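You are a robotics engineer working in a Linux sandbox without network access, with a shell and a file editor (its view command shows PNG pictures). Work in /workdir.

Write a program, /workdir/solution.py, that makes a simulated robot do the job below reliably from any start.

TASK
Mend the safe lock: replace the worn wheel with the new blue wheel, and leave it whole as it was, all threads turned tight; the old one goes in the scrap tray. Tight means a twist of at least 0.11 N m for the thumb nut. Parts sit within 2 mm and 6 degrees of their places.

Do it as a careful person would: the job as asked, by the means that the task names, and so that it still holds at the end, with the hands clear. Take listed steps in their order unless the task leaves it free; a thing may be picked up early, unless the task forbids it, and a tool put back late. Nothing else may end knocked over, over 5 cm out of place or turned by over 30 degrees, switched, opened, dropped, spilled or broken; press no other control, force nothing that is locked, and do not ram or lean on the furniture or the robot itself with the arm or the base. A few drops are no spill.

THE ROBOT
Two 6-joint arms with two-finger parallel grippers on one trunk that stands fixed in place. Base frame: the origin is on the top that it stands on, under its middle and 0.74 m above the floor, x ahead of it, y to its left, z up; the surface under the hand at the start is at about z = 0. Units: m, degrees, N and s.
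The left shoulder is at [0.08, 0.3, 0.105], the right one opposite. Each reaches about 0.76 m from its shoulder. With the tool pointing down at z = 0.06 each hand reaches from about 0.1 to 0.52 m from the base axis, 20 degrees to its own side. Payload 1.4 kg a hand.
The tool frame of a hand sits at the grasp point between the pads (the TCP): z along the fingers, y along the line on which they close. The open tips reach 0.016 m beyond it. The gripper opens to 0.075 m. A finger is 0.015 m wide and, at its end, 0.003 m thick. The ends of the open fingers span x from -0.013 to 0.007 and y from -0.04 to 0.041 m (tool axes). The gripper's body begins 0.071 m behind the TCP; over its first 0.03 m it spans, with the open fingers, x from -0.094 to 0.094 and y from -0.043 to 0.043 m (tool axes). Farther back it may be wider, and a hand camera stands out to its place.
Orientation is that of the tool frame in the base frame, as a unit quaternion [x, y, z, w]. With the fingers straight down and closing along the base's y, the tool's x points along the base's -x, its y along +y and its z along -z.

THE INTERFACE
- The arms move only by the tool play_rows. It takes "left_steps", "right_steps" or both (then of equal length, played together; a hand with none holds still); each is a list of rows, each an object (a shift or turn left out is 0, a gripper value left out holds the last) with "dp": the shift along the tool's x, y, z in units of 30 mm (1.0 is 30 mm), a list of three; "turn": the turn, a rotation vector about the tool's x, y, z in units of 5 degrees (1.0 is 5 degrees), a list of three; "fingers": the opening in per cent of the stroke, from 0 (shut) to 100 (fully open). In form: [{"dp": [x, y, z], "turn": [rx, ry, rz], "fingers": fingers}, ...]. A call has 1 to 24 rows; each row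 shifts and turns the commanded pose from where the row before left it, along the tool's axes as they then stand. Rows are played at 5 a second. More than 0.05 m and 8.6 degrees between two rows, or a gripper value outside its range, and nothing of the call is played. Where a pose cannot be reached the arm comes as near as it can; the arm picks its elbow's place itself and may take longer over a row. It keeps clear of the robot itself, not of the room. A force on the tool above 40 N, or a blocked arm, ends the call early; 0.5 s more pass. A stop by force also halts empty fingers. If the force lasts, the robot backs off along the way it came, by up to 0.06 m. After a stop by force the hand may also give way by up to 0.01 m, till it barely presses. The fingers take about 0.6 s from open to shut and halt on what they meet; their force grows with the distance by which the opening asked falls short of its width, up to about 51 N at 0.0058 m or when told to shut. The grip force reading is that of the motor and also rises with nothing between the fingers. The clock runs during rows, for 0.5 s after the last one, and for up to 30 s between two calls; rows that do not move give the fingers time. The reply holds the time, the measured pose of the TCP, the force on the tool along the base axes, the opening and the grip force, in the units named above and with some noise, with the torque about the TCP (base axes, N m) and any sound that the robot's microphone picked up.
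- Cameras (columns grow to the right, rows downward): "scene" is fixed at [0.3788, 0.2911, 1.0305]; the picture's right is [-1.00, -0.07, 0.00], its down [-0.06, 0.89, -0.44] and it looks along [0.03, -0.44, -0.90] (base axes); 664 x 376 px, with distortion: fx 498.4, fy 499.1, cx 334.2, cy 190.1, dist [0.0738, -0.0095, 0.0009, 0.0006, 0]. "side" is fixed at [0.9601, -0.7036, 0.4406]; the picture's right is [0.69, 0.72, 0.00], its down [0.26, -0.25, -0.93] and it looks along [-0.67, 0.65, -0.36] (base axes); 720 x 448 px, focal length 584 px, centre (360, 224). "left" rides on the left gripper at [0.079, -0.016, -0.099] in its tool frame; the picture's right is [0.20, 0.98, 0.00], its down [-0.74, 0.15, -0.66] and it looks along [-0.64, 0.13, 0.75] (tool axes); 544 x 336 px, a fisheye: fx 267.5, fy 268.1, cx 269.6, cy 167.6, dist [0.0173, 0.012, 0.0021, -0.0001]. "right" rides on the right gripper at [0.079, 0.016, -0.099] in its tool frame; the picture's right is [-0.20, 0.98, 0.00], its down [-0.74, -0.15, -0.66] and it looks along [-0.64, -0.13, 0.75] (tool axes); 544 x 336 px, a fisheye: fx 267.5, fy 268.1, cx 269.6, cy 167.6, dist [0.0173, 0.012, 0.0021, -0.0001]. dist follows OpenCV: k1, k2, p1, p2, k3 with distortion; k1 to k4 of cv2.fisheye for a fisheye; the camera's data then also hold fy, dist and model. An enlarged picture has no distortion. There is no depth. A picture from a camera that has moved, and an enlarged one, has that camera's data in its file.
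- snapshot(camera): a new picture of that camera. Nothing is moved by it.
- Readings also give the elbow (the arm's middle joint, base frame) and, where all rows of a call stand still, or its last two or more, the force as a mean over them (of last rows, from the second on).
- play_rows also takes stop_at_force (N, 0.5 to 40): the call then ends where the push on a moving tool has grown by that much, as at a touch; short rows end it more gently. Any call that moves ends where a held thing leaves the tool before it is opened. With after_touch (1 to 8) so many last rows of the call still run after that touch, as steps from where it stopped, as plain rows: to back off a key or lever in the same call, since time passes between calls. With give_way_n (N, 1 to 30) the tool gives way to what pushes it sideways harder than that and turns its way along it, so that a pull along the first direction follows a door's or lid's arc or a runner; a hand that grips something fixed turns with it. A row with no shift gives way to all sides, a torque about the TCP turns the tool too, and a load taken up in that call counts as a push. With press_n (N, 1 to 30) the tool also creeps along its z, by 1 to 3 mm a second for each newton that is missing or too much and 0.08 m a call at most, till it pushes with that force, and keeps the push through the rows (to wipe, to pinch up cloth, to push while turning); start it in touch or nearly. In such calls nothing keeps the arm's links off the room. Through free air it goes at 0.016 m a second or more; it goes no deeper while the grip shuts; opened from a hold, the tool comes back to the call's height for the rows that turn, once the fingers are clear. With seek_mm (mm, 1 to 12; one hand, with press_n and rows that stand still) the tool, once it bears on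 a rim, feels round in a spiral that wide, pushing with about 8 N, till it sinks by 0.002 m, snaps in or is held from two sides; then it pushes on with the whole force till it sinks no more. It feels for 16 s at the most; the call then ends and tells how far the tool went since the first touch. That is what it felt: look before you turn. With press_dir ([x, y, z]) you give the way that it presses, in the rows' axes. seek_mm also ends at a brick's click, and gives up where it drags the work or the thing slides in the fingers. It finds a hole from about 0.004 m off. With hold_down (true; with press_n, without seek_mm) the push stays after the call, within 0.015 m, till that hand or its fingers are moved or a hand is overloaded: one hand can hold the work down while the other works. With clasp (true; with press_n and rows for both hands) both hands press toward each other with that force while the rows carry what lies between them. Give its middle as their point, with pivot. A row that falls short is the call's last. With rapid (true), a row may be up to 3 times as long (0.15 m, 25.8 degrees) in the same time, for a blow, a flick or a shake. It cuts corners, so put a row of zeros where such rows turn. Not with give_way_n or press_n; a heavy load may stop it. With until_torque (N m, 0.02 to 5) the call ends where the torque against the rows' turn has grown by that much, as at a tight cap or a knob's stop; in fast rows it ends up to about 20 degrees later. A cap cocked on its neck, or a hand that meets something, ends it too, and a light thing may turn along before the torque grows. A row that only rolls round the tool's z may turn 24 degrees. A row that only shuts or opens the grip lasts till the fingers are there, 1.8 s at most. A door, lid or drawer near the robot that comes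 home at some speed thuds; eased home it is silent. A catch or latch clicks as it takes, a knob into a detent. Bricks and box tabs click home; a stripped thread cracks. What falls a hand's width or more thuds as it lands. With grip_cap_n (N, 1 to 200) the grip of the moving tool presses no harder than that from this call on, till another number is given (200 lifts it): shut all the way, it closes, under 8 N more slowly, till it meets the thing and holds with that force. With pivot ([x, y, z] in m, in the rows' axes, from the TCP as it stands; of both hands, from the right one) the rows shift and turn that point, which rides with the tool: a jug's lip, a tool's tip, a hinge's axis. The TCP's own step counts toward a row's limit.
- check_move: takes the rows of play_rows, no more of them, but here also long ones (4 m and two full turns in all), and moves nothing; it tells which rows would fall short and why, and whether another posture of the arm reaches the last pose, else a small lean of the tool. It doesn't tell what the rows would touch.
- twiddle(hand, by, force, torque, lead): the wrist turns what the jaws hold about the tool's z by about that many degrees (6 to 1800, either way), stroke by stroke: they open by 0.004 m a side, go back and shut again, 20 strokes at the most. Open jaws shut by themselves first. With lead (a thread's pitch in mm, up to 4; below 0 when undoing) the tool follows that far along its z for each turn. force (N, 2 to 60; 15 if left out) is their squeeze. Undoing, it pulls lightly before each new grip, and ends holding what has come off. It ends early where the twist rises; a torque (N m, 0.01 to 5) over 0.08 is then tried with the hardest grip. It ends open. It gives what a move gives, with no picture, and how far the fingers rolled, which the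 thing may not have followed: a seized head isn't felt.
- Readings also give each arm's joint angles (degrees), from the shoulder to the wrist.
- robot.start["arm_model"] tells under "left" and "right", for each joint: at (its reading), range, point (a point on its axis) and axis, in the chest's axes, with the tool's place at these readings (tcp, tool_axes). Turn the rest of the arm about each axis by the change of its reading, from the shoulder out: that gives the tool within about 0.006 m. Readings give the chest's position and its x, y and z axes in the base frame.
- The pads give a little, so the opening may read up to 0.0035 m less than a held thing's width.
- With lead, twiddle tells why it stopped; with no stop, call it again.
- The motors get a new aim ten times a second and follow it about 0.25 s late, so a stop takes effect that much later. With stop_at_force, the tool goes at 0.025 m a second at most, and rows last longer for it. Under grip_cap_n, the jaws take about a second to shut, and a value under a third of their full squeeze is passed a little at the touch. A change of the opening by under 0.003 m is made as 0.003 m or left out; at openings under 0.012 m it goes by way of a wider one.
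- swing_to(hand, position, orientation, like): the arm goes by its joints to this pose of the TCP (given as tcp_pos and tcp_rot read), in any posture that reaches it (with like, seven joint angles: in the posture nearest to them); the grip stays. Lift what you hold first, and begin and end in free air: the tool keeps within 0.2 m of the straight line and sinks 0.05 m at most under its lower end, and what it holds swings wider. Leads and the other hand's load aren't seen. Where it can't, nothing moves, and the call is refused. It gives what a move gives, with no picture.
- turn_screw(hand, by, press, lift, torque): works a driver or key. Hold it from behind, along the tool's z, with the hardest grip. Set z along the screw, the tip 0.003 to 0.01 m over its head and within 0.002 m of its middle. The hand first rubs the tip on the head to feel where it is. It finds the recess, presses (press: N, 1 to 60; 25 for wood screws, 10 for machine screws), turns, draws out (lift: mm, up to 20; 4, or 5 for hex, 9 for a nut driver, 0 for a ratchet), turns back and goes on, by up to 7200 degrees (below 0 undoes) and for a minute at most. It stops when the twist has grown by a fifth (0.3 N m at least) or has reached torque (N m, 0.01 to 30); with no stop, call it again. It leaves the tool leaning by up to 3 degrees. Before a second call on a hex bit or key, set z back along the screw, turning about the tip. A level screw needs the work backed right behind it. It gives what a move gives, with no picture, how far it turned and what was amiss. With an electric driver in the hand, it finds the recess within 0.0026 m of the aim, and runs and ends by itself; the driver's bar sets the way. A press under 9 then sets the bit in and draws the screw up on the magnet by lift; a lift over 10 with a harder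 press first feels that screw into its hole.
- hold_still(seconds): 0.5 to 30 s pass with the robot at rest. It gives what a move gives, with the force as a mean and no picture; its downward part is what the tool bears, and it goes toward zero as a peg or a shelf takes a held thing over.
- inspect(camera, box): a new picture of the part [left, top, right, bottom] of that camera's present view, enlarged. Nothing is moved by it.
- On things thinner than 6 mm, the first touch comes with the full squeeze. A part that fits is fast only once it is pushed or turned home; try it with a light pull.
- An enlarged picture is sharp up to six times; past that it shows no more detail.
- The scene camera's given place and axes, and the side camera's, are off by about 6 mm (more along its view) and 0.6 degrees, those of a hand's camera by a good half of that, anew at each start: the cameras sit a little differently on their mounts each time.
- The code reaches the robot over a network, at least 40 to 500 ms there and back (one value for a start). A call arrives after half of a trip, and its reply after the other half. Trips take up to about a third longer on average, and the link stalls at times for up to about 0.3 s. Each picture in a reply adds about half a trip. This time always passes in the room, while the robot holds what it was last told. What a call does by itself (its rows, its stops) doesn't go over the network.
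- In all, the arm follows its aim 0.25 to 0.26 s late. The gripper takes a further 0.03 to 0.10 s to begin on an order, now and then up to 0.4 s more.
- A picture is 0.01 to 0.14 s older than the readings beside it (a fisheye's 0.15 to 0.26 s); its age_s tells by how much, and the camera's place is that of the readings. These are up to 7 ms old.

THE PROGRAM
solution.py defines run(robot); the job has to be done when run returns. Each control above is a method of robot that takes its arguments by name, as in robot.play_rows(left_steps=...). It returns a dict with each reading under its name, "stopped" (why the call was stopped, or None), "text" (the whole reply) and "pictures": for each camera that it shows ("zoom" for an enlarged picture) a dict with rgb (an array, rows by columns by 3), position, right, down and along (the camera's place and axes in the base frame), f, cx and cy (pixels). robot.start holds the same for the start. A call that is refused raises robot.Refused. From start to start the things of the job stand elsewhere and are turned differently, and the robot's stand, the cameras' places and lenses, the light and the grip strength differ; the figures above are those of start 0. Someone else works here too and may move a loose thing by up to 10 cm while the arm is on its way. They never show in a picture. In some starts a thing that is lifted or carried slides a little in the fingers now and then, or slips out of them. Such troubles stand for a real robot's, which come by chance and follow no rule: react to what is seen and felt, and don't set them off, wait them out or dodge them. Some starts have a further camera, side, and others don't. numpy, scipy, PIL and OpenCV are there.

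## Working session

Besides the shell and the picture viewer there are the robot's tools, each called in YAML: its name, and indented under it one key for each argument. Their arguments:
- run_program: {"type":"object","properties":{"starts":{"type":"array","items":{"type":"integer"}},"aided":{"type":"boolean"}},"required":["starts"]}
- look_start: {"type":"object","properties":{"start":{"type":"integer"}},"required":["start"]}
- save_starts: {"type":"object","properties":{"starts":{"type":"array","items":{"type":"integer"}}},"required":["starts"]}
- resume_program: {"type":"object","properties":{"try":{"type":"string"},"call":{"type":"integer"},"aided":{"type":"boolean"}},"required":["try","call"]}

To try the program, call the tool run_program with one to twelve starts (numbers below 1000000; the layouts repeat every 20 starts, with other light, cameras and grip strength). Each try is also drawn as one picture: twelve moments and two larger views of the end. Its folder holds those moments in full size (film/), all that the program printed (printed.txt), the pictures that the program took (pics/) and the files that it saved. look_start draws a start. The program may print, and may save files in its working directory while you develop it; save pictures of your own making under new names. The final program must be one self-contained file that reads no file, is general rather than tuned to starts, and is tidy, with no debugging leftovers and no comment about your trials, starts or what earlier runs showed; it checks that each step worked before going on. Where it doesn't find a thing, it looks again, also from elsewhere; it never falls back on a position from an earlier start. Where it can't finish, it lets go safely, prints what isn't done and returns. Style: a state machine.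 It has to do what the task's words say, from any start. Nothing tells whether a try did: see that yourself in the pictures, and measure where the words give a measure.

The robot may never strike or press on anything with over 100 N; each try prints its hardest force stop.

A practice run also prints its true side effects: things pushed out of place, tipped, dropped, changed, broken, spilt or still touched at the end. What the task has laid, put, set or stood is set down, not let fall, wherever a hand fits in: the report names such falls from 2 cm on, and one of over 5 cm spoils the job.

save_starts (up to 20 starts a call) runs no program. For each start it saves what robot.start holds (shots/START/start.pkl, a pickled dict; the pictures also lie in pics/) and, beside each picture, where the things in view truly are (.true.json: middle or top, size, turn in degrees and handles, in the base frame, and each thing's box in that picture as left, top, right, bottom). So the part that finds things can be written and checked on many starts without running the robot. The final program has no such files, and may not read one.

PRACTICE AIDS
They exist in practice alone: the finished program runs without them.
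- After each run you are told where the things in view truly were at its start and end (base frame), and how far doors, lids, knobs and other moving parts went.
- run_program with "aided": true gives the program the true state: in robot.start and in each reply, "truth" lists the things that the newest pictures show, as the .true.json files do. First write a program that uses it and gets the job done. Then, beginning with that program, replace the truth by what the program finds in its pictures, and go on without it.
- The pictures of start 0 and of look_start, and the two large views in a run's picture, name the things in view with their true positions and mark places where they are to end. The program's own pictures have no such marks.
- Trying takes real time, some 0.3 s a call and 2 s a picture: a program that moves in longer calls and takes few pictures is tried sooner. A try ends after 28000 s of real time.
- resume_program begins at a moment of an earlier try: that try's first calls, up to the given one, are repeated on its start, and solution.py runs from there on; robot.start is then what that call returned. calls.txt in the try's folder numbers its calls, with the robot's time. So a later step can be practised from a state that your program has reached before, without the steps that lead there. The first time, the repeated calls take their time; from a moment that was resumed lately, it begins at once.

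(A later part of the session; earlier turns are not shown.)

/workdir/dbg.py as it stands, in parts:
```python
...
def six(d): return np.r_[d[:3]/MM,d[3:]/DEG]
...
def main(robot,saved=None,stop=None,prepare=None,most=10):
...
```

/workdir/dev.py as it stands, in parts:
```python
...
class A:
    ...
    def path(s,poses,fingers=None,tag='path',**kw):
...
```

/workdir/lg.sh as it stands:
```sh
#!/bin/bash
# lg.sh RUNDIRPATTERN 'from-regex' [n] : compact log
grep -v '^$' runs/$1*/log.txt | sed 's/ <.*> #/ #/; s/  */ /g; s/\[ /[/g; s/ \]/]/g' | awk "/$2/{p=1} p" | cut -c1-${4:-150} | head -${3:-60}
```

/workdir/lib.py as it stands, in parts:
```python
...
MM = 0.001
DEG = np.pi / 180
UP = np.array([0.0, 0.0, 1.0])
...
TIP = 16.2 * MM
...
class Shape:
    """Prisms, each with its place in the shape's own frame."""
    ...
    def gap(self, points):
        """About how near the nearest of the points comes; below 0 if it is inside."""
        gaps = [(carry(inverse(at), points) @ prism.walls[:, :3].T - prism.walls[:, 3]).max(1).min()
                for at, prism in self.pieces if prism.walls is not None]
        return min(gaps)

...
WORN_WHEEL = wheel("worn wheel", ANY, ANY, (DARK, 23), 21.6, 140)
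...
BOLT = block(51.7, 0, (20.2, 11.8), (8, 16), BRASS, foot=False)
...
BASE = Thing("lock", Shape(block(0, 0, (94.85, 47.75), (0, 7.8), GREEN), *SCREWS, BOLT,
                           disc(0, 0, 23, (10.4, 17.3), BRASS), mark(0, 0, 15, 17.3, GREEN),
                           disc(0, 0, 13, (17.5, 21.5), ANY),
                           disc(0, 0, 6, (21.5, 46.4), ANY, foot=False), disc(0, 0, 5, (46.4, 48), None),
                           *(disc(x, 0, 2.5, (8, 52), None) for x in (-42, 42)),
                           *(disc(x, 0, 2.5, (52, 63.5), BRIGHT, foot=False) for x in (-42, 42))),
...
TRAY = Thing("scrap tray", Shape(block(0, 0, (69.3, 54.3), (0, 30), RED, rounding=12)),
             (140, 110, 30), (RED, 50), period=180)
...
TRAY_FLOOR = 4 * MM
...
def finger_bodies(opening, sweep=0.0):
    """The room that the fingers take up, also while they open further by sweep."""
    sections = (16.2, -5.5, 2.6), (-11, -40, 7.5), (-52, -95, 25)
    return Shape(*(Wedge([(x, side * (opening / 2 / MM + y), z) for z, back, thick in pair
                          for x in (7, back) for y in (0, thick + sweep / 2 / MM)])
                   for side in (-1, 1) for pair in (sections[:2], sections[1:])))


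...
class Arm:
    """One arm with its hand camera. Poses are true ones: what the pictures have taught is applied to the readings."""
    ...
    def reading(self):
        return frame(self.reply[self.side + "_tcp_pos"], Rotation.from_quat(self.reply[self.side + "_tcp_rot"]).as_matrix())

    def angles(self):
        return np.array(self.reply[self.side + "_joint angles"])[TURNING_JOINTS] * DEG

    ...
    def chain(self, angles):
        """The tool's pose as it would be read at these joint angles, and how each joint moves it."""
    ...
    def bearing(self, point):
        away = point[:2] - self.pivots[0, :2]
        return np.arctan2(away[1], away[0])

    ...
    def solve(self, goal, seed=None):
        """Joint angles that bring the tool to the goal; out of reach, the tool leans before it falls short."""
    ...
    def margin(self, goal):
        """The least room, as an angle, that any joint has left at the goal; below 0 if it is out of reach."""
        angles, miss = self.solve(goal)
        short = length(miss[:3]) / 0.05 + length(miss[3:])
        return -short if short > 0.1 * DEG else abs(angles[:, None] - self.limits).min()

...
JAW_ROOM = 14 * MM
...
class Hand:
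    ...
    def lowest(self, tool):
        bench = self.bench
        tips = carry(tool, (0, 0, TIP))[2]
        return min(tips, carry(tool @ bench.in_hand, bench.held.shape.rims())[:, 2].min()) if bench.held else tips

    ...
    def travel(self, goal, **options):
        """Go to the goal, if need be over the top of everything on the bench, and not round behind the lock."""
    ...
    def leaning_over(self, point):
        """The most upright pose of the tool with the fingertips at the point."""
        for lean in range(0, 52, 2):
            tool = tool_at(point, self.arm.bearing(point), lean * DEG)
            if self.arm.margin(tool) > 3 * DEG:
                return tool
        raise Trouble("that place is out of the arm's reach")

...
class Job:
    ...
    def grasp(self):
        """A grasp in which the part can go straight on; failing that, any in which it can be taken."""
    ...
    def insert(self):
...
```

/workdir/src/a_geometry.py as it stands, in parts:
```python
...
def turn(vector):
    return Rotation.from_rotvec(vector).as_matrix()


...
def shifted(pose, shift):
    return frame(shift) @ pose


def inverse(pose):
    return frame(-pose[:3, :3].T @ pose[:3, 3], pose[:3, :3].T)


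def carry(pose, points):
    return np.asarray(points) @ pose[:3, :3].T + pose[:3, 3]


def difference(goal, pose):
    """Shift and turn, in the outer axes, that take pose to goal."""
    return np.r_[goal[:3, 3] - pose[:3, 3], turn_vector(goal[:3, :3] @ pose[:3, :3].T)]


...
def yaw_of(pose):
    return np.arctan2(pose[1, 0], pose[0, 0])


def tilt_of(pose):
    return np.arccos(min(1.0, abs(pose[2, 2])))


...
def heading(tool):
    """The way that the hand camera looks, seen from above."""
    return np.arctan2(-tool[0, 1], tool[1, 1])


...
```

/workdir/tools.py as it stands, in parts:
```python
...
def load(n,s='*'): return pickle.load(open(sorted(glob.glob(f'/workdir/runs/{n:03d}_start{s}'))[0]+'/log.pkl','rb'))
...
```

run_program:
  starts: [11,76,12,60,13,66]
  aided: true

```text
start 11: the program ran to its end; ended at 1408 s after 880 calls; force stops 0; side effects: none; picture: runs/035_start11/film.png
truly, at the start (base frame, m): blue wheel middle [0.25, 0.3, 0.016], turned -90.0 degrees; lock hood middle [0.3, 0.08, 0.03], turned -90.0 degrees; thumb nut middle [0.3, 0.122, 0.058], turned -90.0 degrees; thumb nut middle [0.3, 0.038, 0.058], turned -90.0 degrees; scrap top [0.27, -0.22, 0.004], turned -90.0 degrees; scrap tray middle [0.27, -0.22, 0.015], turned -90.0 degrees; leaflet middle [0.537, 0.128, 0.133], turned -72.0 degrees; relocker box middle [0.66, -0.42, 0.035], turned -90.0 degrees; dial ring box middle [0.66, 0.56, 0.055], turned -89.0 degrees
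truly, at the end (base frame, m): blue wheel middle [0.3, 0.08, 0.025], turned -89.0 degrees; lock hood middle [0.3, 0.08, 0.03], turned -90.0 degrees; thumb nut middle [0.3, 0.122, 0.058], turned -30.0 degrees; thumb nut middle [0.3, 0.038, 0.058], turned -40.0 degrees; worn wheel middle [0.262, -0.2, 0.008], turned -68.0 degrees; scrap top [0.27, -0.22, 0.004], turned -90.0 degrees; scrap tray middle [0.27, -0.22, 0.015], turned -90.0 degrees; relocker box middle [0.66, -0.42, 0.035], turned -90.0 degrees; leaflet middle [0.537, 0.128, 0.133], turned -72.0 degrees
END t 1408.0 calls 879

start 76: the program ran to its end; ended at 1661 s after 893 calls; force stops 0; side effects: none; picture: runs/035_start76/film.png
truly, at the start (base frame, m): blue wheel middle [0.53, 0.389, 0.016], turned -135.0 degrees; lock hood middle [0.41, 0.198, 0.03], turned -135.0 degrees; thumb nut middle [0.44, 0.228, 0.058], turned -135.0 degrees; thumb nut middle [0.38, 0.168, 0.058], turned -135.0 degrees; scrap top [0.177, 0.007, 0.004], turned -135.0 degrees; relocker box middle [0.311, -0.41, 0.035], turned -135.0 degrees; leaflet middle [0.593, 0.109, 0.133], turned -143.0 degrees; scrap tray middle [0.177, 0.007, 0.015], turned -135.0 degrees
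truly, at the end (base frame, m): blue wheel middle [0.41, 0.198, 0.025], turned -135.0 degrees; lock hood middle [0.41, 0.197, 0.03], turned -135.0 degrees; thumb nut middle [0.44, 0.228, 0.058], turned -67.0 degrees; thumb nut middle [0.38, 0.168, 0.058], turned -84.0 degrees; worn wheel middle [0.165, 0.03, 0.008], turned 113.0 degrees; scrap top [0.177, 0.007, 0.004], turned -135.0 degrees; relocker box middle [0.311, -0.41, 0.035], turned -135.0 degrees; scrap tray middle [0.177, 0.007, 0.015], turned -135.0 degrees; leaflet middle [0.593, 0.109, 0.133], turned -143.0 degrees
TROUBLE: the fingers missed the blue wheel (call 427)
END t 1660.5 calls 892

start 12: the program ran to its end; ended at 1343 s after 924 calls; force stops 0; side effects: none; picture: runs/035_start12/film.png
truly, at the start (base frame, m): blue wheel middle [0.25, 0.3, 0.016], turned -90.0 degrees; lock hood middle [0.3, 0.08, 0.03], turned -90.0 degrees; thumb nut middle [0.3, 0.122, 0.058], turned -90.0 degrees; thumb nut middle [0.3, 0.038, 0.058], turned -90.0 degrees; scrap top [0.27, -0.22, 0.004], turned -90.0 degrees; scrap tray middle [0.27, -0.22, 0.015], turned -90.0 degrees; leaflet middle [0.573, 0.1, 0.133], turned -71.0 degrees; relocker box middle [0.66, -0.42, 0.035], turned -90.0 degrees; dial ring box middle [0.66, 0.56, 0.055], turned -89.0 degrees
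truly, at the end (base frame, m): blue wheel middle [0.3, 0.08, 0.025], turned -90.0 degrees; lock hood middle [0.3, 0.08, 0.03], turned -90.0 degrees; thumb nut middle [0.3, 0.122, 0.058], turned -31.0 degrees; thumb nut middle [0.3, 0.038, 0.058], turned -43.0 degrees; worn wheel middle [0.265, -0.201, 0.008], turned -68.0 degrees; scrap top [0.27, -0.22, 0.004], turned -90.0 degrees; scrap tray middle [0.27, -0.22, 0.015], turned -90.0 degrees; relocker box middle [0.66, -0.42, 0.035], turned -90.0 degrees; leaflet middle [0.573, 0.1, 0.133], turned -71.0 degrees
TROUBLE: the arm was stopped: stopped in row 7 (left hand): the held thing left the tool; the commanded pose is now the measured o
TROUBLE: the red wheel lay elsewhere than expected (call 500)
END t 1343.0 calls 923

start 60: the program ran to its end; ended at 1404 s after 921 calls; force stops 0; side effects: sl nut0 is still touched; picture: runs/035_start60/film.png
truly, at the start (base frame, m): blue wheel middle [0.15, -0.1, 0.016], turned 0.0 degrees; lock hood middle [0.37, -0.05, 0.03], turned 0.0 degrees; thumb nut middle [0.328, -0.05, 0.058], turned 0.0 degrees; thumb nut middle [0.412, -0.05, 0.058], turned 0.0 degrees; scrap top [0.67, -0.08, 0.004], turned 0.0 degrees; leaflet middle [0.374, 0.134, 0.133], turned -8.0 degrees; scrap tray middle [0.67, -0.08, 0.015], turned 0.0 degrees
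truly, at the end (base frame, m): blue wheel middle [0.37, -0.05, 0.025], turned 0.0 degrees; lock hood middle [0.37, -0.05, 0.03], turned 0.0 degrees; thumb nut middle [0.328, -0.05, 0.058], turned 70.0 degrees; thumb nut middle [0.369, -0.134, 0.007], turned -50.0 degrees; worn wheel middle [0.66, -0.092, 0.008], turned 20.0 degrees; scrap top [0.67, -0.08, 0.004], turned 0.0 degrees; leaflet middle [0.374, 0.134, 0.133], turned -8.0 degrees; scrap tray middle [0.67, -0.08, 0.015], turned 0.0 degrees
TROUBLE: the arm was stopped: stopped in row 8 (right hand): the held thing left the tool; the commanded pose is now the measured 
TROUBLE: the arm was stopped: stopped in row 10 (right hand): the held thing left the tool; the commanded pose is now the measured
TROUBLE: the arm was stopped: stopped in row 12 (right hand): the held thing left the tool; the commanded pose is now the measured
TROUBLE: the arm was stopped: stopped in row 11 (right hand): the held thing left the tool; the commanded pose is now the measured
TROUBLE: the arm was stopped: stopped in row 11 (right hand): the held thing left the tool; the commanded pose is now the measured
TROUBLE: the arm was stopped: stopped in row 13 (right hand): the held thing left the tool; the commanded pose is now the measured
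END t 1403.4 calls 920

start 13: the program ran to its end; ended at 1676 s after 902 calls; force stops 0; side effects: none; picture: runs/035_start13/film.png
truly, at the start (base frame, m): blue wheel middle [0.25, 0.3, 0.016], turned -90.0 degrees; lock hood middle [0.3, 0.08, 0.03], turned -90.0 degrees; thumb nut middle [0.3, 0.122, 0.058], turned -90.0 degrees; thumb nut middle [0.3, 0.038, 0.058], turned -90.0 degrees; scrap top [0.27, -0.22, 0.004], turned -90.0 degrees; scrap tray middle [0.27, -0.22, 0.015], turned -90.0 degrees; leaflet middle [0.596, 0.127, 0.133], turned -95.0 degrees; relocker box middle [0.66, -0.42, 0.035], turned -90.0 degrees; dial ring box middle [0.66, 0.56, 0.055], turned -89.0 degrees
truly, at the end (base frame, m): blue wheel middle [0.3, 0.08, 0.025], turned -91.0 degrees; lock hood middle [0.3, 0.079, 0.03], turned -90.0 degrees; thumb nut middle [0.3, 0.122, 0.058], turned -19.0 degrees; thumb nut middle [0.3, 0.038, 0.058], turned -34.0 degrees; worn wheel middle [0.266, -0.202, 0.008], turned -67.0 degrees; scrap top [0.27, -0.22, 0.004], turned -90.0 degrees; scrap tray middle [0.27, -0.22, 0.015], turned -90.0 degrees; relocker box middle [0.66, -0.42, 0.035], turned -90.0 degrees; leaflet middle [0.596, 0.127, 0.133], turned -95.0 degrees
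END t 1675.7 calls 901

start 66: the program ran to its end; ended at 858 s after 623 calls; force stops 0; side effects: none; picture: runs/035_start66/film.png
truly, at the start (base frame, m): blue wheel middle [0.1, -0.05, 0.016], turned 0.0 degrees; lock hood middle [0.32, 0.0, 0.03], turned 0.0 degrees; thumb nut middle [0.278, 0.0, 0.058], turned 0.0 degrees; thumb nut middle [0.362, 0.0, 0.058], turned 0.0 degrees; scrap top [0.62, -0.03, 0.004], turned 0.0 degrees; leaflet middle [0.433, 0.202, 0.133], turned 14.0 degrees; scrap tray middle [0.62, -0.03, 0.015], turned 0.0 degrees
truly, at the end (base frame, m): green wheel middle [0.32, 0.0, 0.014], turned 0.0 degrees; wheel spacer middle [0.32, 0.0, 0.019], turned 0.0 degrees; blue wheel middle [0.1, -0.05, 0.016], turned 0.0 degrees; wheel spacer middle [0.191, -0.083, 0.002], turned 0.0 degrees; red wheel middle [0.278, -0.156, 0.004], turned 0.0 degrees; drive cam middle [0.187, -0.029, 0.004], turned -30.0 degrees; lock hood middle [0.413, -0.128, 0.022], turned 0.0 degrees; thumb nut middle [0.277, -0.085, 0.007], turned -108.0 degrees; thumb nut middle [0.316, -0.11, 0.007], turned 84.0 degrees; worn wheel middle [0.383, 0.04, 0.012], turned 7.0 degrees; scrap top [0.62, -0.03, 0.004], turned 0.0 degrees; leaflet middle [0.433, 0.202, 0.133], turned 14.0 degrees; scrap tray middle [0.62, -0.03, 0.015], turned 0.0 degrees
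TROUBLE: the fingers missed the worn wheel (call 514)
TROUBLE: the fingers missed the worn wheel (call 537)
TROUBLE: the fingers missed the worn wheel (call 558)
TROUBLE: the fingers missed the worn wheel (call 580)
TROUBLE: the fingers missed the worn wheel (call 601)
TROUBLE: the fingers missed the worn wheel (call 622)
END t 858.0 calls 622
```

```bash
cd /workdir; python3 st.py 035; grep -n 'TROUBLE' runs/035_start60/log.txt | cut -c1-110; grep -n 'TROUBLE' runs/035_start66/log.txt | cut -c1-110
```

```text
035_start11 high  2 2 2 1 1 0 1 6 0 1 1 1 | pecks 1 1 1 2 2 4 1 | tight 0.32 0.37 | low held:0.69/107 1
035_start12 high  0 0 1 0 0 1 0 0 1 1 1 2 0 | pecks 2 1 1 1 2 7 1 | tight 0.29 0.34 | low held:0.62/63 1
035_start13 high  0 0 1 0 0 1 0 2 1 1 1 1 | pecks 1 1 1 1 1 4 1 | tight 0.26 0.34 | low 0
035_start60 high  1 1 1 1 1-1 1 0 0-3 1 | pecks 1 1 1 1 1 2 | tight | low held:0.69/50 1
035_start66 high  0 1 1 0 11010 9 91110101012 9 | pecks | tight | low held:0.71/50 1
035_start76 high  0 1 1 0 114-1 1 1 2 1 2 0 | pecks 1 1 1 1 1 2 1 | tight 0.34 0.34 | low held:0.69/70 1
184:0.05 0.03 0.08 0.04 0.01 0.05 0.04 0.06 0.08 0.05 -0.01 0.05 TROUBLE: the arm was stopped: stopped in row 
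188:0.07 0.12 TROUBLE: the arm was stopped: stopped in row 13 (right hand): the held thing left the tool; the 
192:TROUBLE: the arm was stopped: stopped in row 8 (right hand): the held thing left the tool; the commanded p
196:TROUBLE: the arm was stopped: stopped in row 10 (right hand): the held thing left the tool; the commanded 
200:0.14 0.13 0.10 0.13 0.10 0.08 TROUBLE: the arm was stopped: stopped in row 13 (right hand): the held thing
204:0.17 0.03 TROUBLE: the arm was stopped: stopped in row 10 (right hand): the held thing left the tool; the 
208:0.07 TROUBLE: the arm was stopped: stopped in row 13 (right hand): the held thing left the tool; the comma
212:TROUBLE: the arm was stopped: stopped in row 12 (right hand): the held thing left the tool; the commanded 
216:TROUBLE: the arm was stopped: stopped in row 11 (right hand): the held thing left the tool; the commanded 
220:TROUBLE: the arm was stopped: stopped in row 11 (right hand): the held thing left the tool; the commanded 
224:TROUBLE: the arm was stopped: stopped in row 13 (right hand): the held thing left the tool; the commanded 
91:TROUBLE: the worn wheel is not seen in the tray (call 412)
98:TROUBLE: the fingers missed the worn wheel (call 430)
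105:TROUBLE: the fingers missed the worn wheel (call 450)
112:TROUBLE: the fingers missed the worn wheel (call 472)
119:TROUBLE: the fingers missed the worn wheel (call 492)
126:TROUBLE: the fingers missed the worn wheel (call 514)
133:TROUBLE: the fingers missed the worn wheel (call 537)
140:TROUBLE: the fingers missed the worn wheel (call 558)
147:TROUBLE: the fingers missed the worn wheel (call 580)
154:TROUBLE: the fingers missed the worn wheel (call 601)
161:TROUBLE: the fingers missed the worn wheel (call 622)
```

```bash
cd /workdir && sed -n '165,228p' runs/035_start60/log.txt | sed 's/ <.*> #/ #/; s/  */ /g; s/\[ /[/g' | cut -c1-260; echo; sed -n '70,106p' runs/035_start66/log.txt | sed 's/  */ /g; s/\[ /[/g' | cut -c1-220
```

```text
 see hood Arm True 0.89/159 [373.5 -55.8 7.6] y-0.6 t0 d [0.4 -0.3 -0.4] #589
hood: fitted
[approach outer thumb nut] t=826 call=589 cpu=34
 see outer thu Arm True 0.92/126x8 [326.2 -155.4 -0.9] y-0.4 t0 d [-0.5 -4. -3.3] #593
[pick outer thumb nut] t=830 call=593 cpu=35
 see outer thu Arm True 0.98/133x8 [324.4 -153.8 -0.8] y-0.4 t0 d [-1.8 1.6 0.1] #598
 grip 23.6 tips [324.7 -154.1 4.6] h -1 tilt 0 F [0.5, -0.4, -0.1]
 held 0.98/89 [1.1 -0. -1.4 -0.1 0.8 -0. ] #604
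[insert outer thumb nut] t=848 call=604 cpu=37
 lock 0.94/275 [0.1 -0.5 -0.1 0.2 0.4 -0.1] held-seat [1.2 -0.8 23.5 0.4 0.3 -0.1] #609
 held 1.00/92 [0.1 0.1 -0.4 0.4 -0.2 -0. ] #610
 lower drift [0. 0. 0.] [5.4 7. ] short 0.5 at [331.4 -55.1 65.5] F [2.8, 0.9, 8.6]
 lock 0.93/283 [0.4 -0.3 0.3 -0. -0. 0. ] held-seat [1. -0.7 13.6 0.2 -0.1 -0.1] #618
 held 0.99/91 [0.1 -0. -0. 0.2 0.2 -0. ] #620
 lower drift [0.6 -0.1 0. ] [6.6 7. ] short -7.3 at [330.3 -54.6 57.7] F [-0.4, 0.7, 1.5]
[start_thread outer thumb nut] t=872 call=624 cpu=38
 lower [0.7 3. ] short 0.5 at [330.3 -54.6 57.5] F [1.8, 2.8, 6.0]
[run_down outer thumb nut] t=879 call=629 cpu=38
 lock 0.80/440 [-2.6 -2.7 -1.5 0. 0.5 0. ] #635
0.05 0.03 0.08 0.04 0.01 0.05 0.04 0.06 0.08 0.05 -0.01 0.05 TROUBLE: the arm was stopped: stopped in row 12 (right hand): the held thing left the tool; the commanded pose is now the measured one (call 715)
[recover outer thumb nut] t=1043 call=715 cpu=39
[run_down outer thumb nut] t=1046 call=718 cpu=39
 lock 0.82/448 [0.2 -0.1 -0.2 -0. -0. -0. ] #724
0.07 0.12 TROUBLE: the arm was stopped: stopped in row 13 (right hand): the held thing left the tool; the commanded pose is now the measured one (call 741)
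[recover outer thumb nut] t=1090 call=741 cpu=39
[run_down outer thumb nut] t=1093 call=744 cpu=39
 lock 0.82/448 [-0.1 -0.1 0.3 -0. 0. 0. ] #750
TROUBLE: the arm was stopped: stopped in row 8 (right hand): the held thing left the tool; the commanded pose is now the measured one (call 756)
[recover outer thumb nut] t=1114 call=756 cpu=39
[run_down outer thumb nut] t=1118 call=759 cpu=39
 lock 0.82/448 [-0. 0.2 -0.3 0. -0. 0. ] #764
TROUBLE: the arm was stopped: stopped in row 10 (right hand): the held thing left the tool; the commanded pose is now the measured one (call 769)
[recover outer thumb nut] t=1135 call=769 cpu=40
[run_down outer thumb nut] t=1138 call=772 cpu=40
 lock 0.82/449 [0.2 0. 0.1 0. -0. -0. ] #777
0.14 0.13 0.10 0.13 0.10 0.08 TROUBLE: the arm was stopped: stopped in row 13 (right hand): the held thing left the tool; the commanded pose is now the measured one (call 818)
[recover outer thumb nut] t=1225 call=818 cpu=40
[run_down outer thumb nut] t=1228 call=821 cpu=40
 lock 0.82/448 [0.7 0. 3.7 0.3 -0.6 0.1] #827
0.17 0.03 TROUBLE: the arm was stopped: stopped in row 10 (right hand): the held thing left the tool; the commanded pose is now the measured one (call 845)
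[recover outer thumb nut] t=1274 call=845 cpu=41
[run_down outer thumb nut] t=1277 call=848 cpu=41
 lock 0.82/444 [-0.8 -0.4 -3.9 -0.3 0.6 -0.1] #853
0.07 TROUBLE: the arm was stopped: stopped in row 13 (right hand): the held thing left the tool; the commanded pose is now the measured one (call 866)
[recover outer thumb nut] t=1312 call=866 cpu=41
[run_down outer thumb nut] t=1315 call=869 cpu=41
 lock 0.81/444 [0. 0.3 0. -0. 0. 0. ] #875
TROUBLE: the arm was stopped: stopped in row 12 (right hand): the held thing left the tool; the commanded pose is now the measured one (call 880)
[recover outer thumb nut] t=1335 call=880 cpu=41
[run_down outer thumb nut] t=1338 call=883 cpu=41
 lock 0.81/445 [-0.1 0.1 0. 0. -0. 0. ] #889
TROUBLE: the arm was stopped: stopped in row 11 (right hand): the held thing left the tool; the commanded pose is now the measured one (call 894)
[recover outer thumb nut] t=1358 call=894 cpu=42
[run_down outer thumb nut] t=1362 call=897 cpu=42
 lock 0.81/449 [0.1 0.2 1.1 0. -0.2 0.1] #902
TROUBLE: the arm was stopped: stopped in row 11 (right hand): the held thing left the tool; the commanded pose is now the measured one (call 907)
[recover outer thumb nut] t=1381 call=907 cpu=42
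[run_down outer thumb nut] t=1384 call=910 cpu=42
 lock 0.81/444 [-0. -0.1 -1.1 -0. 0.2 -0.1] #915
TROUBLE: the arm was stopped: stopped in row 13 (right hand): the held thing left the tool; the commanded pose is now the measured one (call 920)
END t 1403.4 calls 920
<blue w [370. -50. 25.] y0.0 t0> <lock h [370. -50. 30.] y0.0 t0> <thumb [328. -50. 58.] y70.0 t0> <thumb [369. -134. 7.] y-50.0 t0> <worn w [660. -92. 8.] y20.0 t0> <scrap [670. -80. 15.] y0.0 t0>

[approach spacer] t=530 call=363 cpu=16
[pick spacer] t=530 call=363 cpu=16
 lock 0.86/440 [0.2 -0.4 -0.1 -0. 0. 0. ] #368
 see spacer Arm True 1.00/59 [306.1 5.1 28.8] y0.5 t0 d [-0. -0.2 -0.1] <wheel [320. 0. 31.] y0.0 t0> #369
 grip 24.6 tips [305.6 5.3 29.6] h 1 tilt 0 F [-1.1, -0.4, 0.5]
 held 0.87/61 [1. 0. -0.4 0. 0. -0. ] #375
[lay_aside spacer] t=546 call=375 cpu=16
 held 0.71/50x11 [0. -0. -0.1 -0. -0.3 -0. ] #380
 lower [8.9 6. ] short -0.6 at [176.4 -77.5 -0.6] F [0.5, -1.0, 8.2]
 see spacer Arm True 0.99/97 [176.3 -77.8 0. ] y0.6 t0 d [-0. -0.1 -0.5] <wheel [191. -83. 2.] y0.0 t0> #386
spacer: laid aside
[approach worn wheel] t=558 call=386 cpu=17
[pick worn wheel] t=558 call=386 cpu=17
 lock 0.86/425 [0.1 0.5 1.3 -0.1 -0.4 -0.2] #391
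 see worn whee Arm True 0.86/114 n-0.5 [306.6 5. 22.2] y0.0 t0 d [0.4 -0.3 0.6] <worn w [320. 0. 25.] y0.0 t0> #392
 grip 44.9 tips [306.3 5.8 24.5] h 0 tilt 0 F [-1.5, -1.1, 0.5]
 held 0.75/117x11 n0.0 [0.9 -0.1 -0.6 0.1 -0.5 0. ] #401
[scrap worn wheel] t=580 call=401 cpu=19
 see scrap tra Arm True 1.00/80 [609.1 -26.3 1.3] y0.6 t0 d [3.9 -4. 1.3] <scrap [620. -30. 15.] y0.0 t0> #405
 lower [7.7 5. ] short -1.4 at [462.6 -6.9 14. ] F [4.2, 2.1, 0.9]
 see worn whee Arm True 0.85/148 n0.0 [369.6 45.8 11.1] y7.3 t0 d [-3.2 0.3 5.8] <worn w [383. 40. 12.] y7.0 t0> #412
TROUBLE: the worn wheel is not seen in the tray (call 412)
[recover worn wheel] t=594 call=412 cpu=20
[approach worn wheel] t=597 call=415 cpu=20
 see worn whee Arm True 0.90/157 n-0.5 [371.5 45.6 11.2] y6.8 t0 d [1.9 -0.2 0.1] <worn w [383. 40. 12.] y7.0 t0> #417
[pick worn wheel] t=598 call=417 cpu=21
 see worn whee Arm True 0.86/149 n0.0 [370.7 46.2 9.9] y6.8 t0 d [-0.9 0.6 -1.3] <worn w [383. 40. 12.] y7.0 t0> #420
 grip 0.0 tips [371.7 46.9 21.7] h 7 tilt 7 F [-1.1, -1.4, 0.1]
TROUBLE: the fingers missed the worn wheel (call 430)
[recover worn wheel] t=616 call=430 cpu=21
[approach worn wheel] t=620 call=433 cpu=21
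 see worn whee Arm True 0.95/165 n0.0 [370.3 47.4 10.4] y6.8 t0 d [-0.4 1.2 0.5] <worn w [383. 40. 12.] y7.0 t0> #437
[pick worn wheel] t=624 call=437 cpu=23
 see worn whee Arm True 0.87/151 n0.0 [370.9 46.2 9.7] y6.8 t0 d [0.6 -1.2 -0.7] <worn w [383. 40. 12.] y7.0 t0> #442
 grip 0.0 tips [370.4 46.8 21. ] h 7 tilt 13 F [-1.4, -2.0, -0.6]
TROUBLE: the fingers missed the worn wheel (call 450)
[recover worn wheel] t=640 call=450 cpu=24
```

```bash
cd /workdir && ls runs/035_start66 | head -20; sed -n '401,413p' runs/035_start66/calls.txt | cut -c1-330; echo; sed -n '711,718p' runs/035_start60/calls.txt | cut -c1-330
```

```text
calls.txt
film
film.png
log.txt
pics
printed.txt
solution.py
st
vw
401 580.0 s inspect
402 582.1 s play_rows
403 584.4 s play_rows
404 585.8 s play_rows
405 585.9 s inspect
406 587.7 s play_rows
407 589.7 s play_rows
408 590.9 s play_rows
409 591.9 s play_rows
410 593.1 s play_rows
411 593.9 s play_rows
412 594.0 s inspect
413 595.4 s play_rows

711 1032.5 s play_rows
712 1035.2 s play_rows
713 1037.0 s play_rows
714 1038.8 s play_rows
715 1042.9 s play_rows
716 1043.9 s play_rows
717 1045.2 s play_rows
718 1046.0 s swing_to
```

View /workdir/runs/035_start66/film.png

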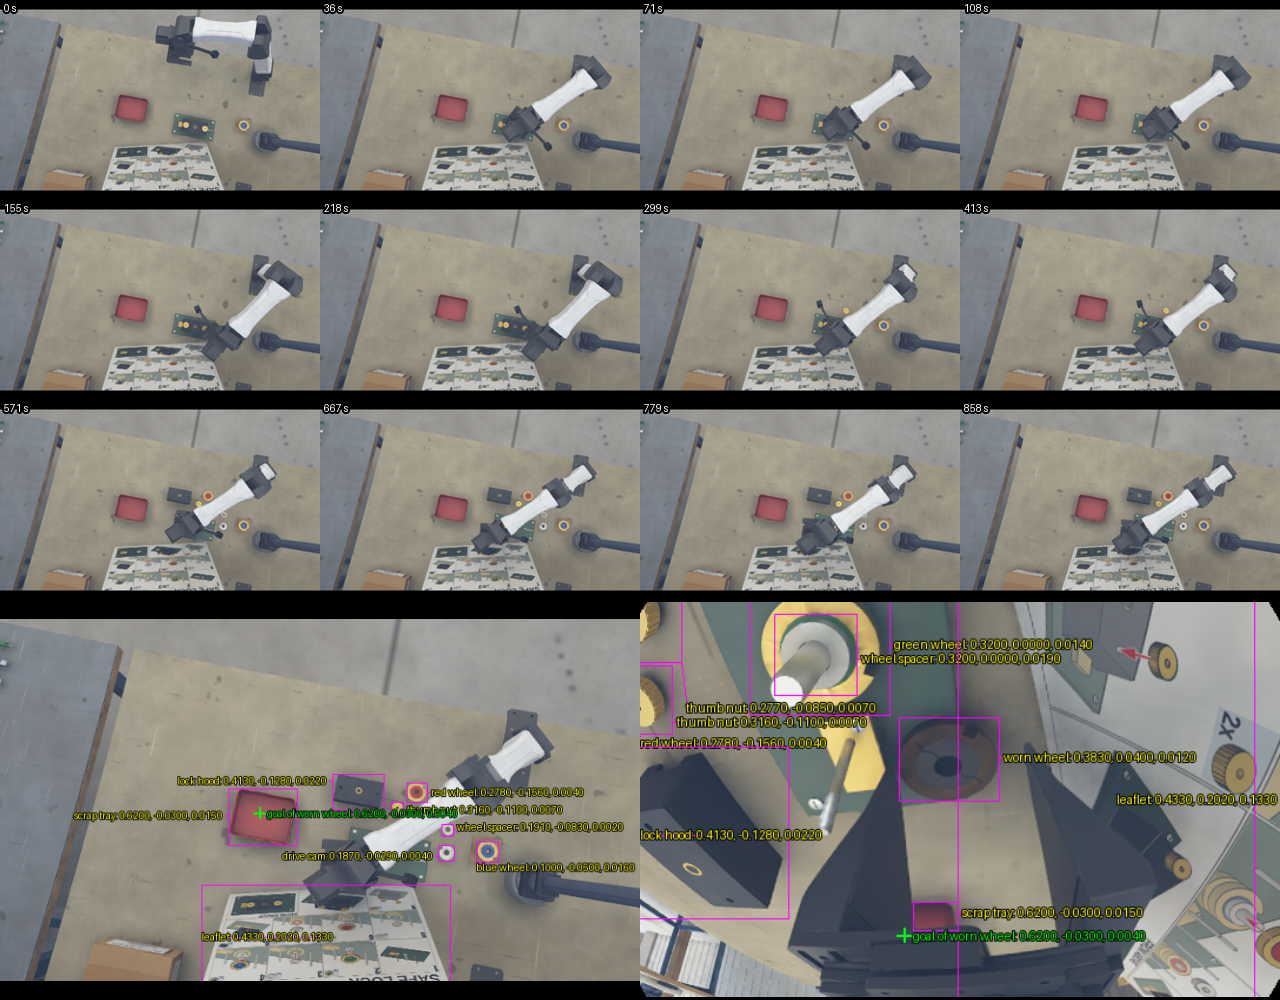

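```bash
cd /workdir && cat > t30.py <<'EOF'
import dbg,pickle
from dbg import *
job,name,n=pickle.load(open('runs/035_start66/st/401.pkl','rb'))
arm,hand,bench=job.arm,job.hand,job.bench
v=pickle.load(open('runs/035_start66/vw/405.pkl','rb')); tool=v['pose']@inverse(v['mount']); print('at 405',tool[:3,3]/MM,heading(tool)/DEG,tilt_of(tool)/DEG)
print('goal',arm.goal[:3,3]/MM,heading(arm.goal)/DEG,'posture',arm.posture/DEG,'limits',arm.limits.T/DEG, 'offs',arm.offsets[:6]/DEG)
def play(aims,opening=None,**o):
    print('play',len(aims),'end',aims[-1][:3,3]/MM,heading(aims[-1])/DEG,tilt_of(aims[-1])/DEG,'posture',arm.posture/DEG); arm.aim=aims[-1]
arm.play=play
f0=arm.follow
def follow(postures,**o):
    for p in postures[::2]: print('   ',p/DEG, arm.chain(p)[0][:3,3]/MM)
    f0(postures,**o)
arm.follow=follow
spot=carry(bench.places[TRAY],UP*TRAY_FLOOR); spot-=turn(UP*arm.bearing(spot))@(20*MM,0,0)
tool=hand.leaning_over(spot+UP*20*MM); tool=shifted(tool,UP*(spot[2]-hand.lowest(tool)))
print('tool',tool[:3,3]/MM,tilt_of(tool)/DEG,arm.margin(tool)/DEG)
hand.travel(shifted(tool,UP*(TRAY.height+12*MM)))
EOF
python3 t30.py
```

```text
at 405 [460.2   1.1  69. ] 15.855886454756256 16.33232105248642
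goal [306.7   4.7  98.4] 0.12763297610488925 posture [43.8 34.9 65.2 78.7 86.5 44.5] limits [[-147.  -87.    3.  -87.    3. -117.]
 [ 172.  117.  174.   87.  177.  117.]] offs [ 0.5 -0.3  0.4  1.4  3.1 -0.6]
tool [580.2 -35.   31.4] 29.99999999999999 26.1784536832228
    [43.8 34.9 65.2 78.7 86.5 44.5] [317.4   3.6  99.2]
play 1 end [317.4   2.9 103.6] -1.2941469528660567 3.9065030423258964 posture [43.8 34.9 65.2 78.7 86.5 44.5]
    [42.7 37.5 60.4 79.  88.1 41.2] [338.5   4.3  99.7]
    [40.4 43.  50.3 79.3 90.7 34.2] [382.3   4.3 100.9]
    [38.  50.  37.5 80.3 92.2 27. ] [427.7   4.3 102.3]
    [35.1 62.2 13.8 86.  92.4 19.4] [474.1   0.6 103.8]
    [31.4 59.6 20.6 75.4 91.  11.3] [516.7 -14.2 103. ]
    [27.2 60.5 20.6 68.2 88.   3.2] [560.5 -32.9 103.4]
play 12 end [584.1 -45.3  96.3] 27.845412552780104 33.65479084921121 posture [25.  61.1 20.6 64.6 85.9 -0.6]
    [25.  62.  20.6 64.1 85.9 -0.7] [583.6 -43.3  96.1]
    [25.  63.7 20.6 63.2 85.9 -0.7] [586.6 -42.   80.8]
play 4 end [589.7 -42.8  65.5] 27.84300312293799 32.17255445292924 posture [25.  64.5 20.6 62.7 85.9 -0.7]
```

```bash
cd /workdir && cat > t31.py <<'EOF'
import dbg,pickle
from dbg import *
job,name,n=pickle.load(open('runs/035_start66/st/417.pkl','rb'))
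arm,hand,bench=job.arm,job.hand,job.bench
arm.fouls_robot=lambda g:False
p=bench.places[WORN_WHEEL]; L=bench.places[BASE]; print(name,'wheel in lock',carry(inverse(L),p[:3,3])/MM, yaw_of(L)/DEG)
g=job.grasp(); tool=p@inverse(g); print('tool in lock',carry(inverse(L)@tool,(0,0,TIP))/MM,heading(tool)/DEG,tilt_of(tool)/DEG,arm.margin(tool)/DEG,arm.solve(tool)[0]/DEG)
room=finger_bodies(WORN_WHEEL.width,JAW_ROOM)
rims=carry(L,Shape(BOLT).rims()); print('gap bolt',room.gap(carry(inverse(tool),rims))/MM, carry(tool,(0,0,TIP))/MM, rims[:,2].max()/MM)
# elbow stretch
for e in range(3,60,4):
    a=np.array([0,60,e,0,90,0])*DEG; a[3]=0
    pose,sl=arm.chain(a); print(e,round(np.linalg.svd(sl*np.repeat([1,.2],3)[:,None])[1][-1],4),end=' | ')
print(); print(arm.pivots/MM, arm.axes, arm.rest/DEG)
EOF
python3 t31.py
```

```text
pick wheel in lock [65.8 39.6 11.2] 0.5314062207380242
tool in lock [65.8 39.6 13.3] 6.792155604177862 6.000000000000086 16.108617979122467 [43.8 51.5 51.6 70.9 90.2 37.7]
gap bolt -2.81632014897909 [371.5  45.6  13.3] 16.0
3 0.0186 | 7 0.0115 | 11 0.0046 | 15 0.002 | 19 0.0084 | 23 0.0144 | 27 0.02 | 31 0.0253 | 35 0.0303 | 39 0.0349 | 43 0.0392 | 47 0.0431 | 51 0.0468 | 55 0.0501 | 59 0.0533 | 
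[[  59.8 -299.9   64.2]
 [  79.8 -299.7  105.1]
 [ 195.7 -298.8  342.3]
 [ 447.3 -296.8  360.1]
 [ 485.5 -296.5  285.4]
 [ 445.3 -296.4  250.8]] [[ 0.  0.  1.]
 [-0.  1.  0.]
 [-0.  1.  0.]
 [-0.  1.  0.]
 [-1. -0.  0.]
 [-0.  0. -1.]] [ 0.5 26.1 73.7 81.3 89.3  0.7]
```

```bash
cd /workdir && ./lg.sh 035_start76 'scrap worn' 24 170; ./lg.sh 035_start11 'approach blue' 9 170
```

```text
[scrap worn wheel] t=704 call=395 cpu=16
 see scrap tra Arm True 0.94/122 [173. 9.8 3.] y-135.7 t0 d [-3.5 -4.9 3.] #399
 lower [12.6 5.] short -1.4 at [163.1 31.3 5.7] F [1.0, -0.6, 6.7]
 see worn whee Arm True 0.83/144 n0.5 [162.4 33.2 6.2] y112.2 t0 d [-1.2 1.2 -0.8] #406
worn wheel: put in the scrap tray
[approach blue wheel] t=724 call=406 cpu=17
 see blue whee Arm True 0.97/168 n0.0 [529.9 392.5 12.5] y-135.4 t0 d [1. 4. 0.5] #410
[pick blue wheel] t=733 call=410 cpu=17
 see blue whee Arm True 0.96/167 n0.5 [529.6 392.9 12.5] y-134.9 t0 d [-0.3 0.3 0.1] #414
 grip 0.0 tips [541. 397.4 28.3] h 45 tilt 9 F [-2.9, -0.1, -0.8]
TROUBLE: the fingers missed the blue wheel (call 427)
[recover blue wheel] t=764 call=427 cpu=18
[approach blue wheel] t=769 call=430 cpu=18
 see blue whee Arm True 0.97/168 n-0.5 [531. 391.1 13.6] y-135.4 t0 d [1.3 -1.8 1.1] #434
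[pick blue wheel] t=772 call=434 cpu=19
 see blue whee Arm True 0.97/169 n0.5 [529.7 392.8 12.4] y-134.9 t0 d [-1.2 1.7 -1.2] #439
 grip 45.0 tips [528.9 393.4 12.6] h 45 tilt 6 F [3.1, 0.1, 0.3]
 held 0.93/143 n-0.5 [0.6 0.1 -0.8 0.1 -0.4 0.5] #447
[insert blue wheel] t=796 call=447 cpu=21
 lock 0.87/334 [-0.3 -0.1 -0.1 0. 0.1 -0.] held-seat [0.4 1.4 36.1 0. -0.3 0.1] #452
 held 0.93/143 n0.0 [0.1 -0. -0.1 0.1 -0.1 0.] #453
 lower drift [0. 0. 0.] [6. 7.] short -6.6 at [409.4 200.8 41.4] F [-0.4, -0.6, 0.1]
 lower [19.8 4.] short -0.6 at [409.5 201.2 21.] F [1.0, -0.2, 4.8]
[check_seat blue wheel] t=828 call=464 cpu=22
[approach blue wheel] t=625 call=413 cpu=21
 see blue whee Arm True 0.97/168 n-1.0 [253.4 324.4 11.2] y-90.7 t0 d [1.6 3.1 -0.4] #417
[pick blue wheel] t=633 call=417 cpu=21
 see blue whee Arm True 0.98/170 n0.5 [253.2 322.5 11.1] y-90.2 t0 d [-0.2 -1.8 -0.2] #420
 grip 45.0 tips [253.2 323.6 12.8] h -90 tilt 0 F [-0.2, 0.3, 0.2]
 held 0.92/142 n-0.5 [0.4 0. -0.3 0.2 1.1 0.5] #426
[insert blue wheel] t=647 call=426 cpu=23
 lock 0.90/310 [-0.6 -0.2 -0.2 -0.1 -0.2 -0.1] held-seat [1.5 -0.9 37.4 -0.5 -0.1 -0.1] #431
 held 0.82/127 n0.5 [0.1 -0. -0.1 0. 0.1 -0.5] #432
```

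```bash
cd /workdir && cat > solution.py <<'EOF'
import sys; sys.path.insert(0,'/workdir')
import dbg
from dbg import *
def prepare(job,R):
    arm=job.arm; play0=Arm.play
    def play(s,aims,*a,**k):
        try: play0(s,aims,*a,**k)
        finally:
            print('PLAY',R.n,len(aims),'aim-read',six(difference(s.aim,s.reading())),'q',s.angles()/DEG,[k for k in s.reply if not k.startswith(('chest','left'))][9:]); print('   ',s.reply['text'][:420].replace('\n',' | '))
    Arm.play=play
def run(robot):
    dbg.main(robot,saved='/workdir/runs/035_start66/st/401.pkl',prepare=prepare,stop=lambda j,n:n in('approach','recover'),most=6)
EOF
```

```text
(no output)
```

resume_program:
  try: "035_start66"
  call: 401
  aided: true

```text
start 66: the program ran to its end; ended at 595 s after 13 calls; force stops 0; side effects: none; picture: runs/036_start66/film.png
truly, at the start (base frame, m): blue wheel middle [0.1, -0.05, 0.016], turned 0.0 degrees; lock hood middle [0.32, 0.0, 0.03], turned 0.0 degrees; thumb nut middle [0.278, 0.0, 0.058], turned 0.0 degrees; thumb nut middle [0.362, 0.0, 0.058], turned 0.0 degrees; scrap top [0.62, -0.03, 0.004], turned 0.0 degrees; leaflet middle [0.433, 0.202, 0.133], turned 14.0 degrees; scrap tray middle [0.62, -0.03, 0.015], turned 0.0 degrees
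truly, at the end (base frame, m): green wheel middle [0.32, 0.0, 0.014], turned 0.0 degrees; wheel spacer middle [0.32, 0.0, 0.019], turned 0.0 degrees; blue wheel middle [0.1, -0.05, 0.016], turned 0.0 degrees; wheel spacer middle [0.191, -0.083, 0.002], turned 0.0 degrees; red wheel middle [0.278, -0.156, 0.004], turned 0.0 degrees; drive cam middle [0.187, -0.029, 0.004], turned -30.0 degrees; lock hood middle [0.413, -0.128, 0.022], turned 0.0 degrees; thumb nut middle [0.277, -0.085, 0.007], turned -108.0 degrees; thumb nut middle [0.316, -0.11, 0.007], turned 84.0 degrees; worn wheel middle [0.362, 0.045, 0.012], turned 6.0 degrees; scrap top [0.62, -0.03, 0.004], turned 0.0 degrees; leaflet middle [0.433, 0.202, 0.133], turned 14.0 degrees; scrap tray middle [0.62, -0.03, 0.015], turned 0.0 degrees
TROUBLE: the worn wheel is not seen in the tray (call 413)
END t 594.2 calls 413
```

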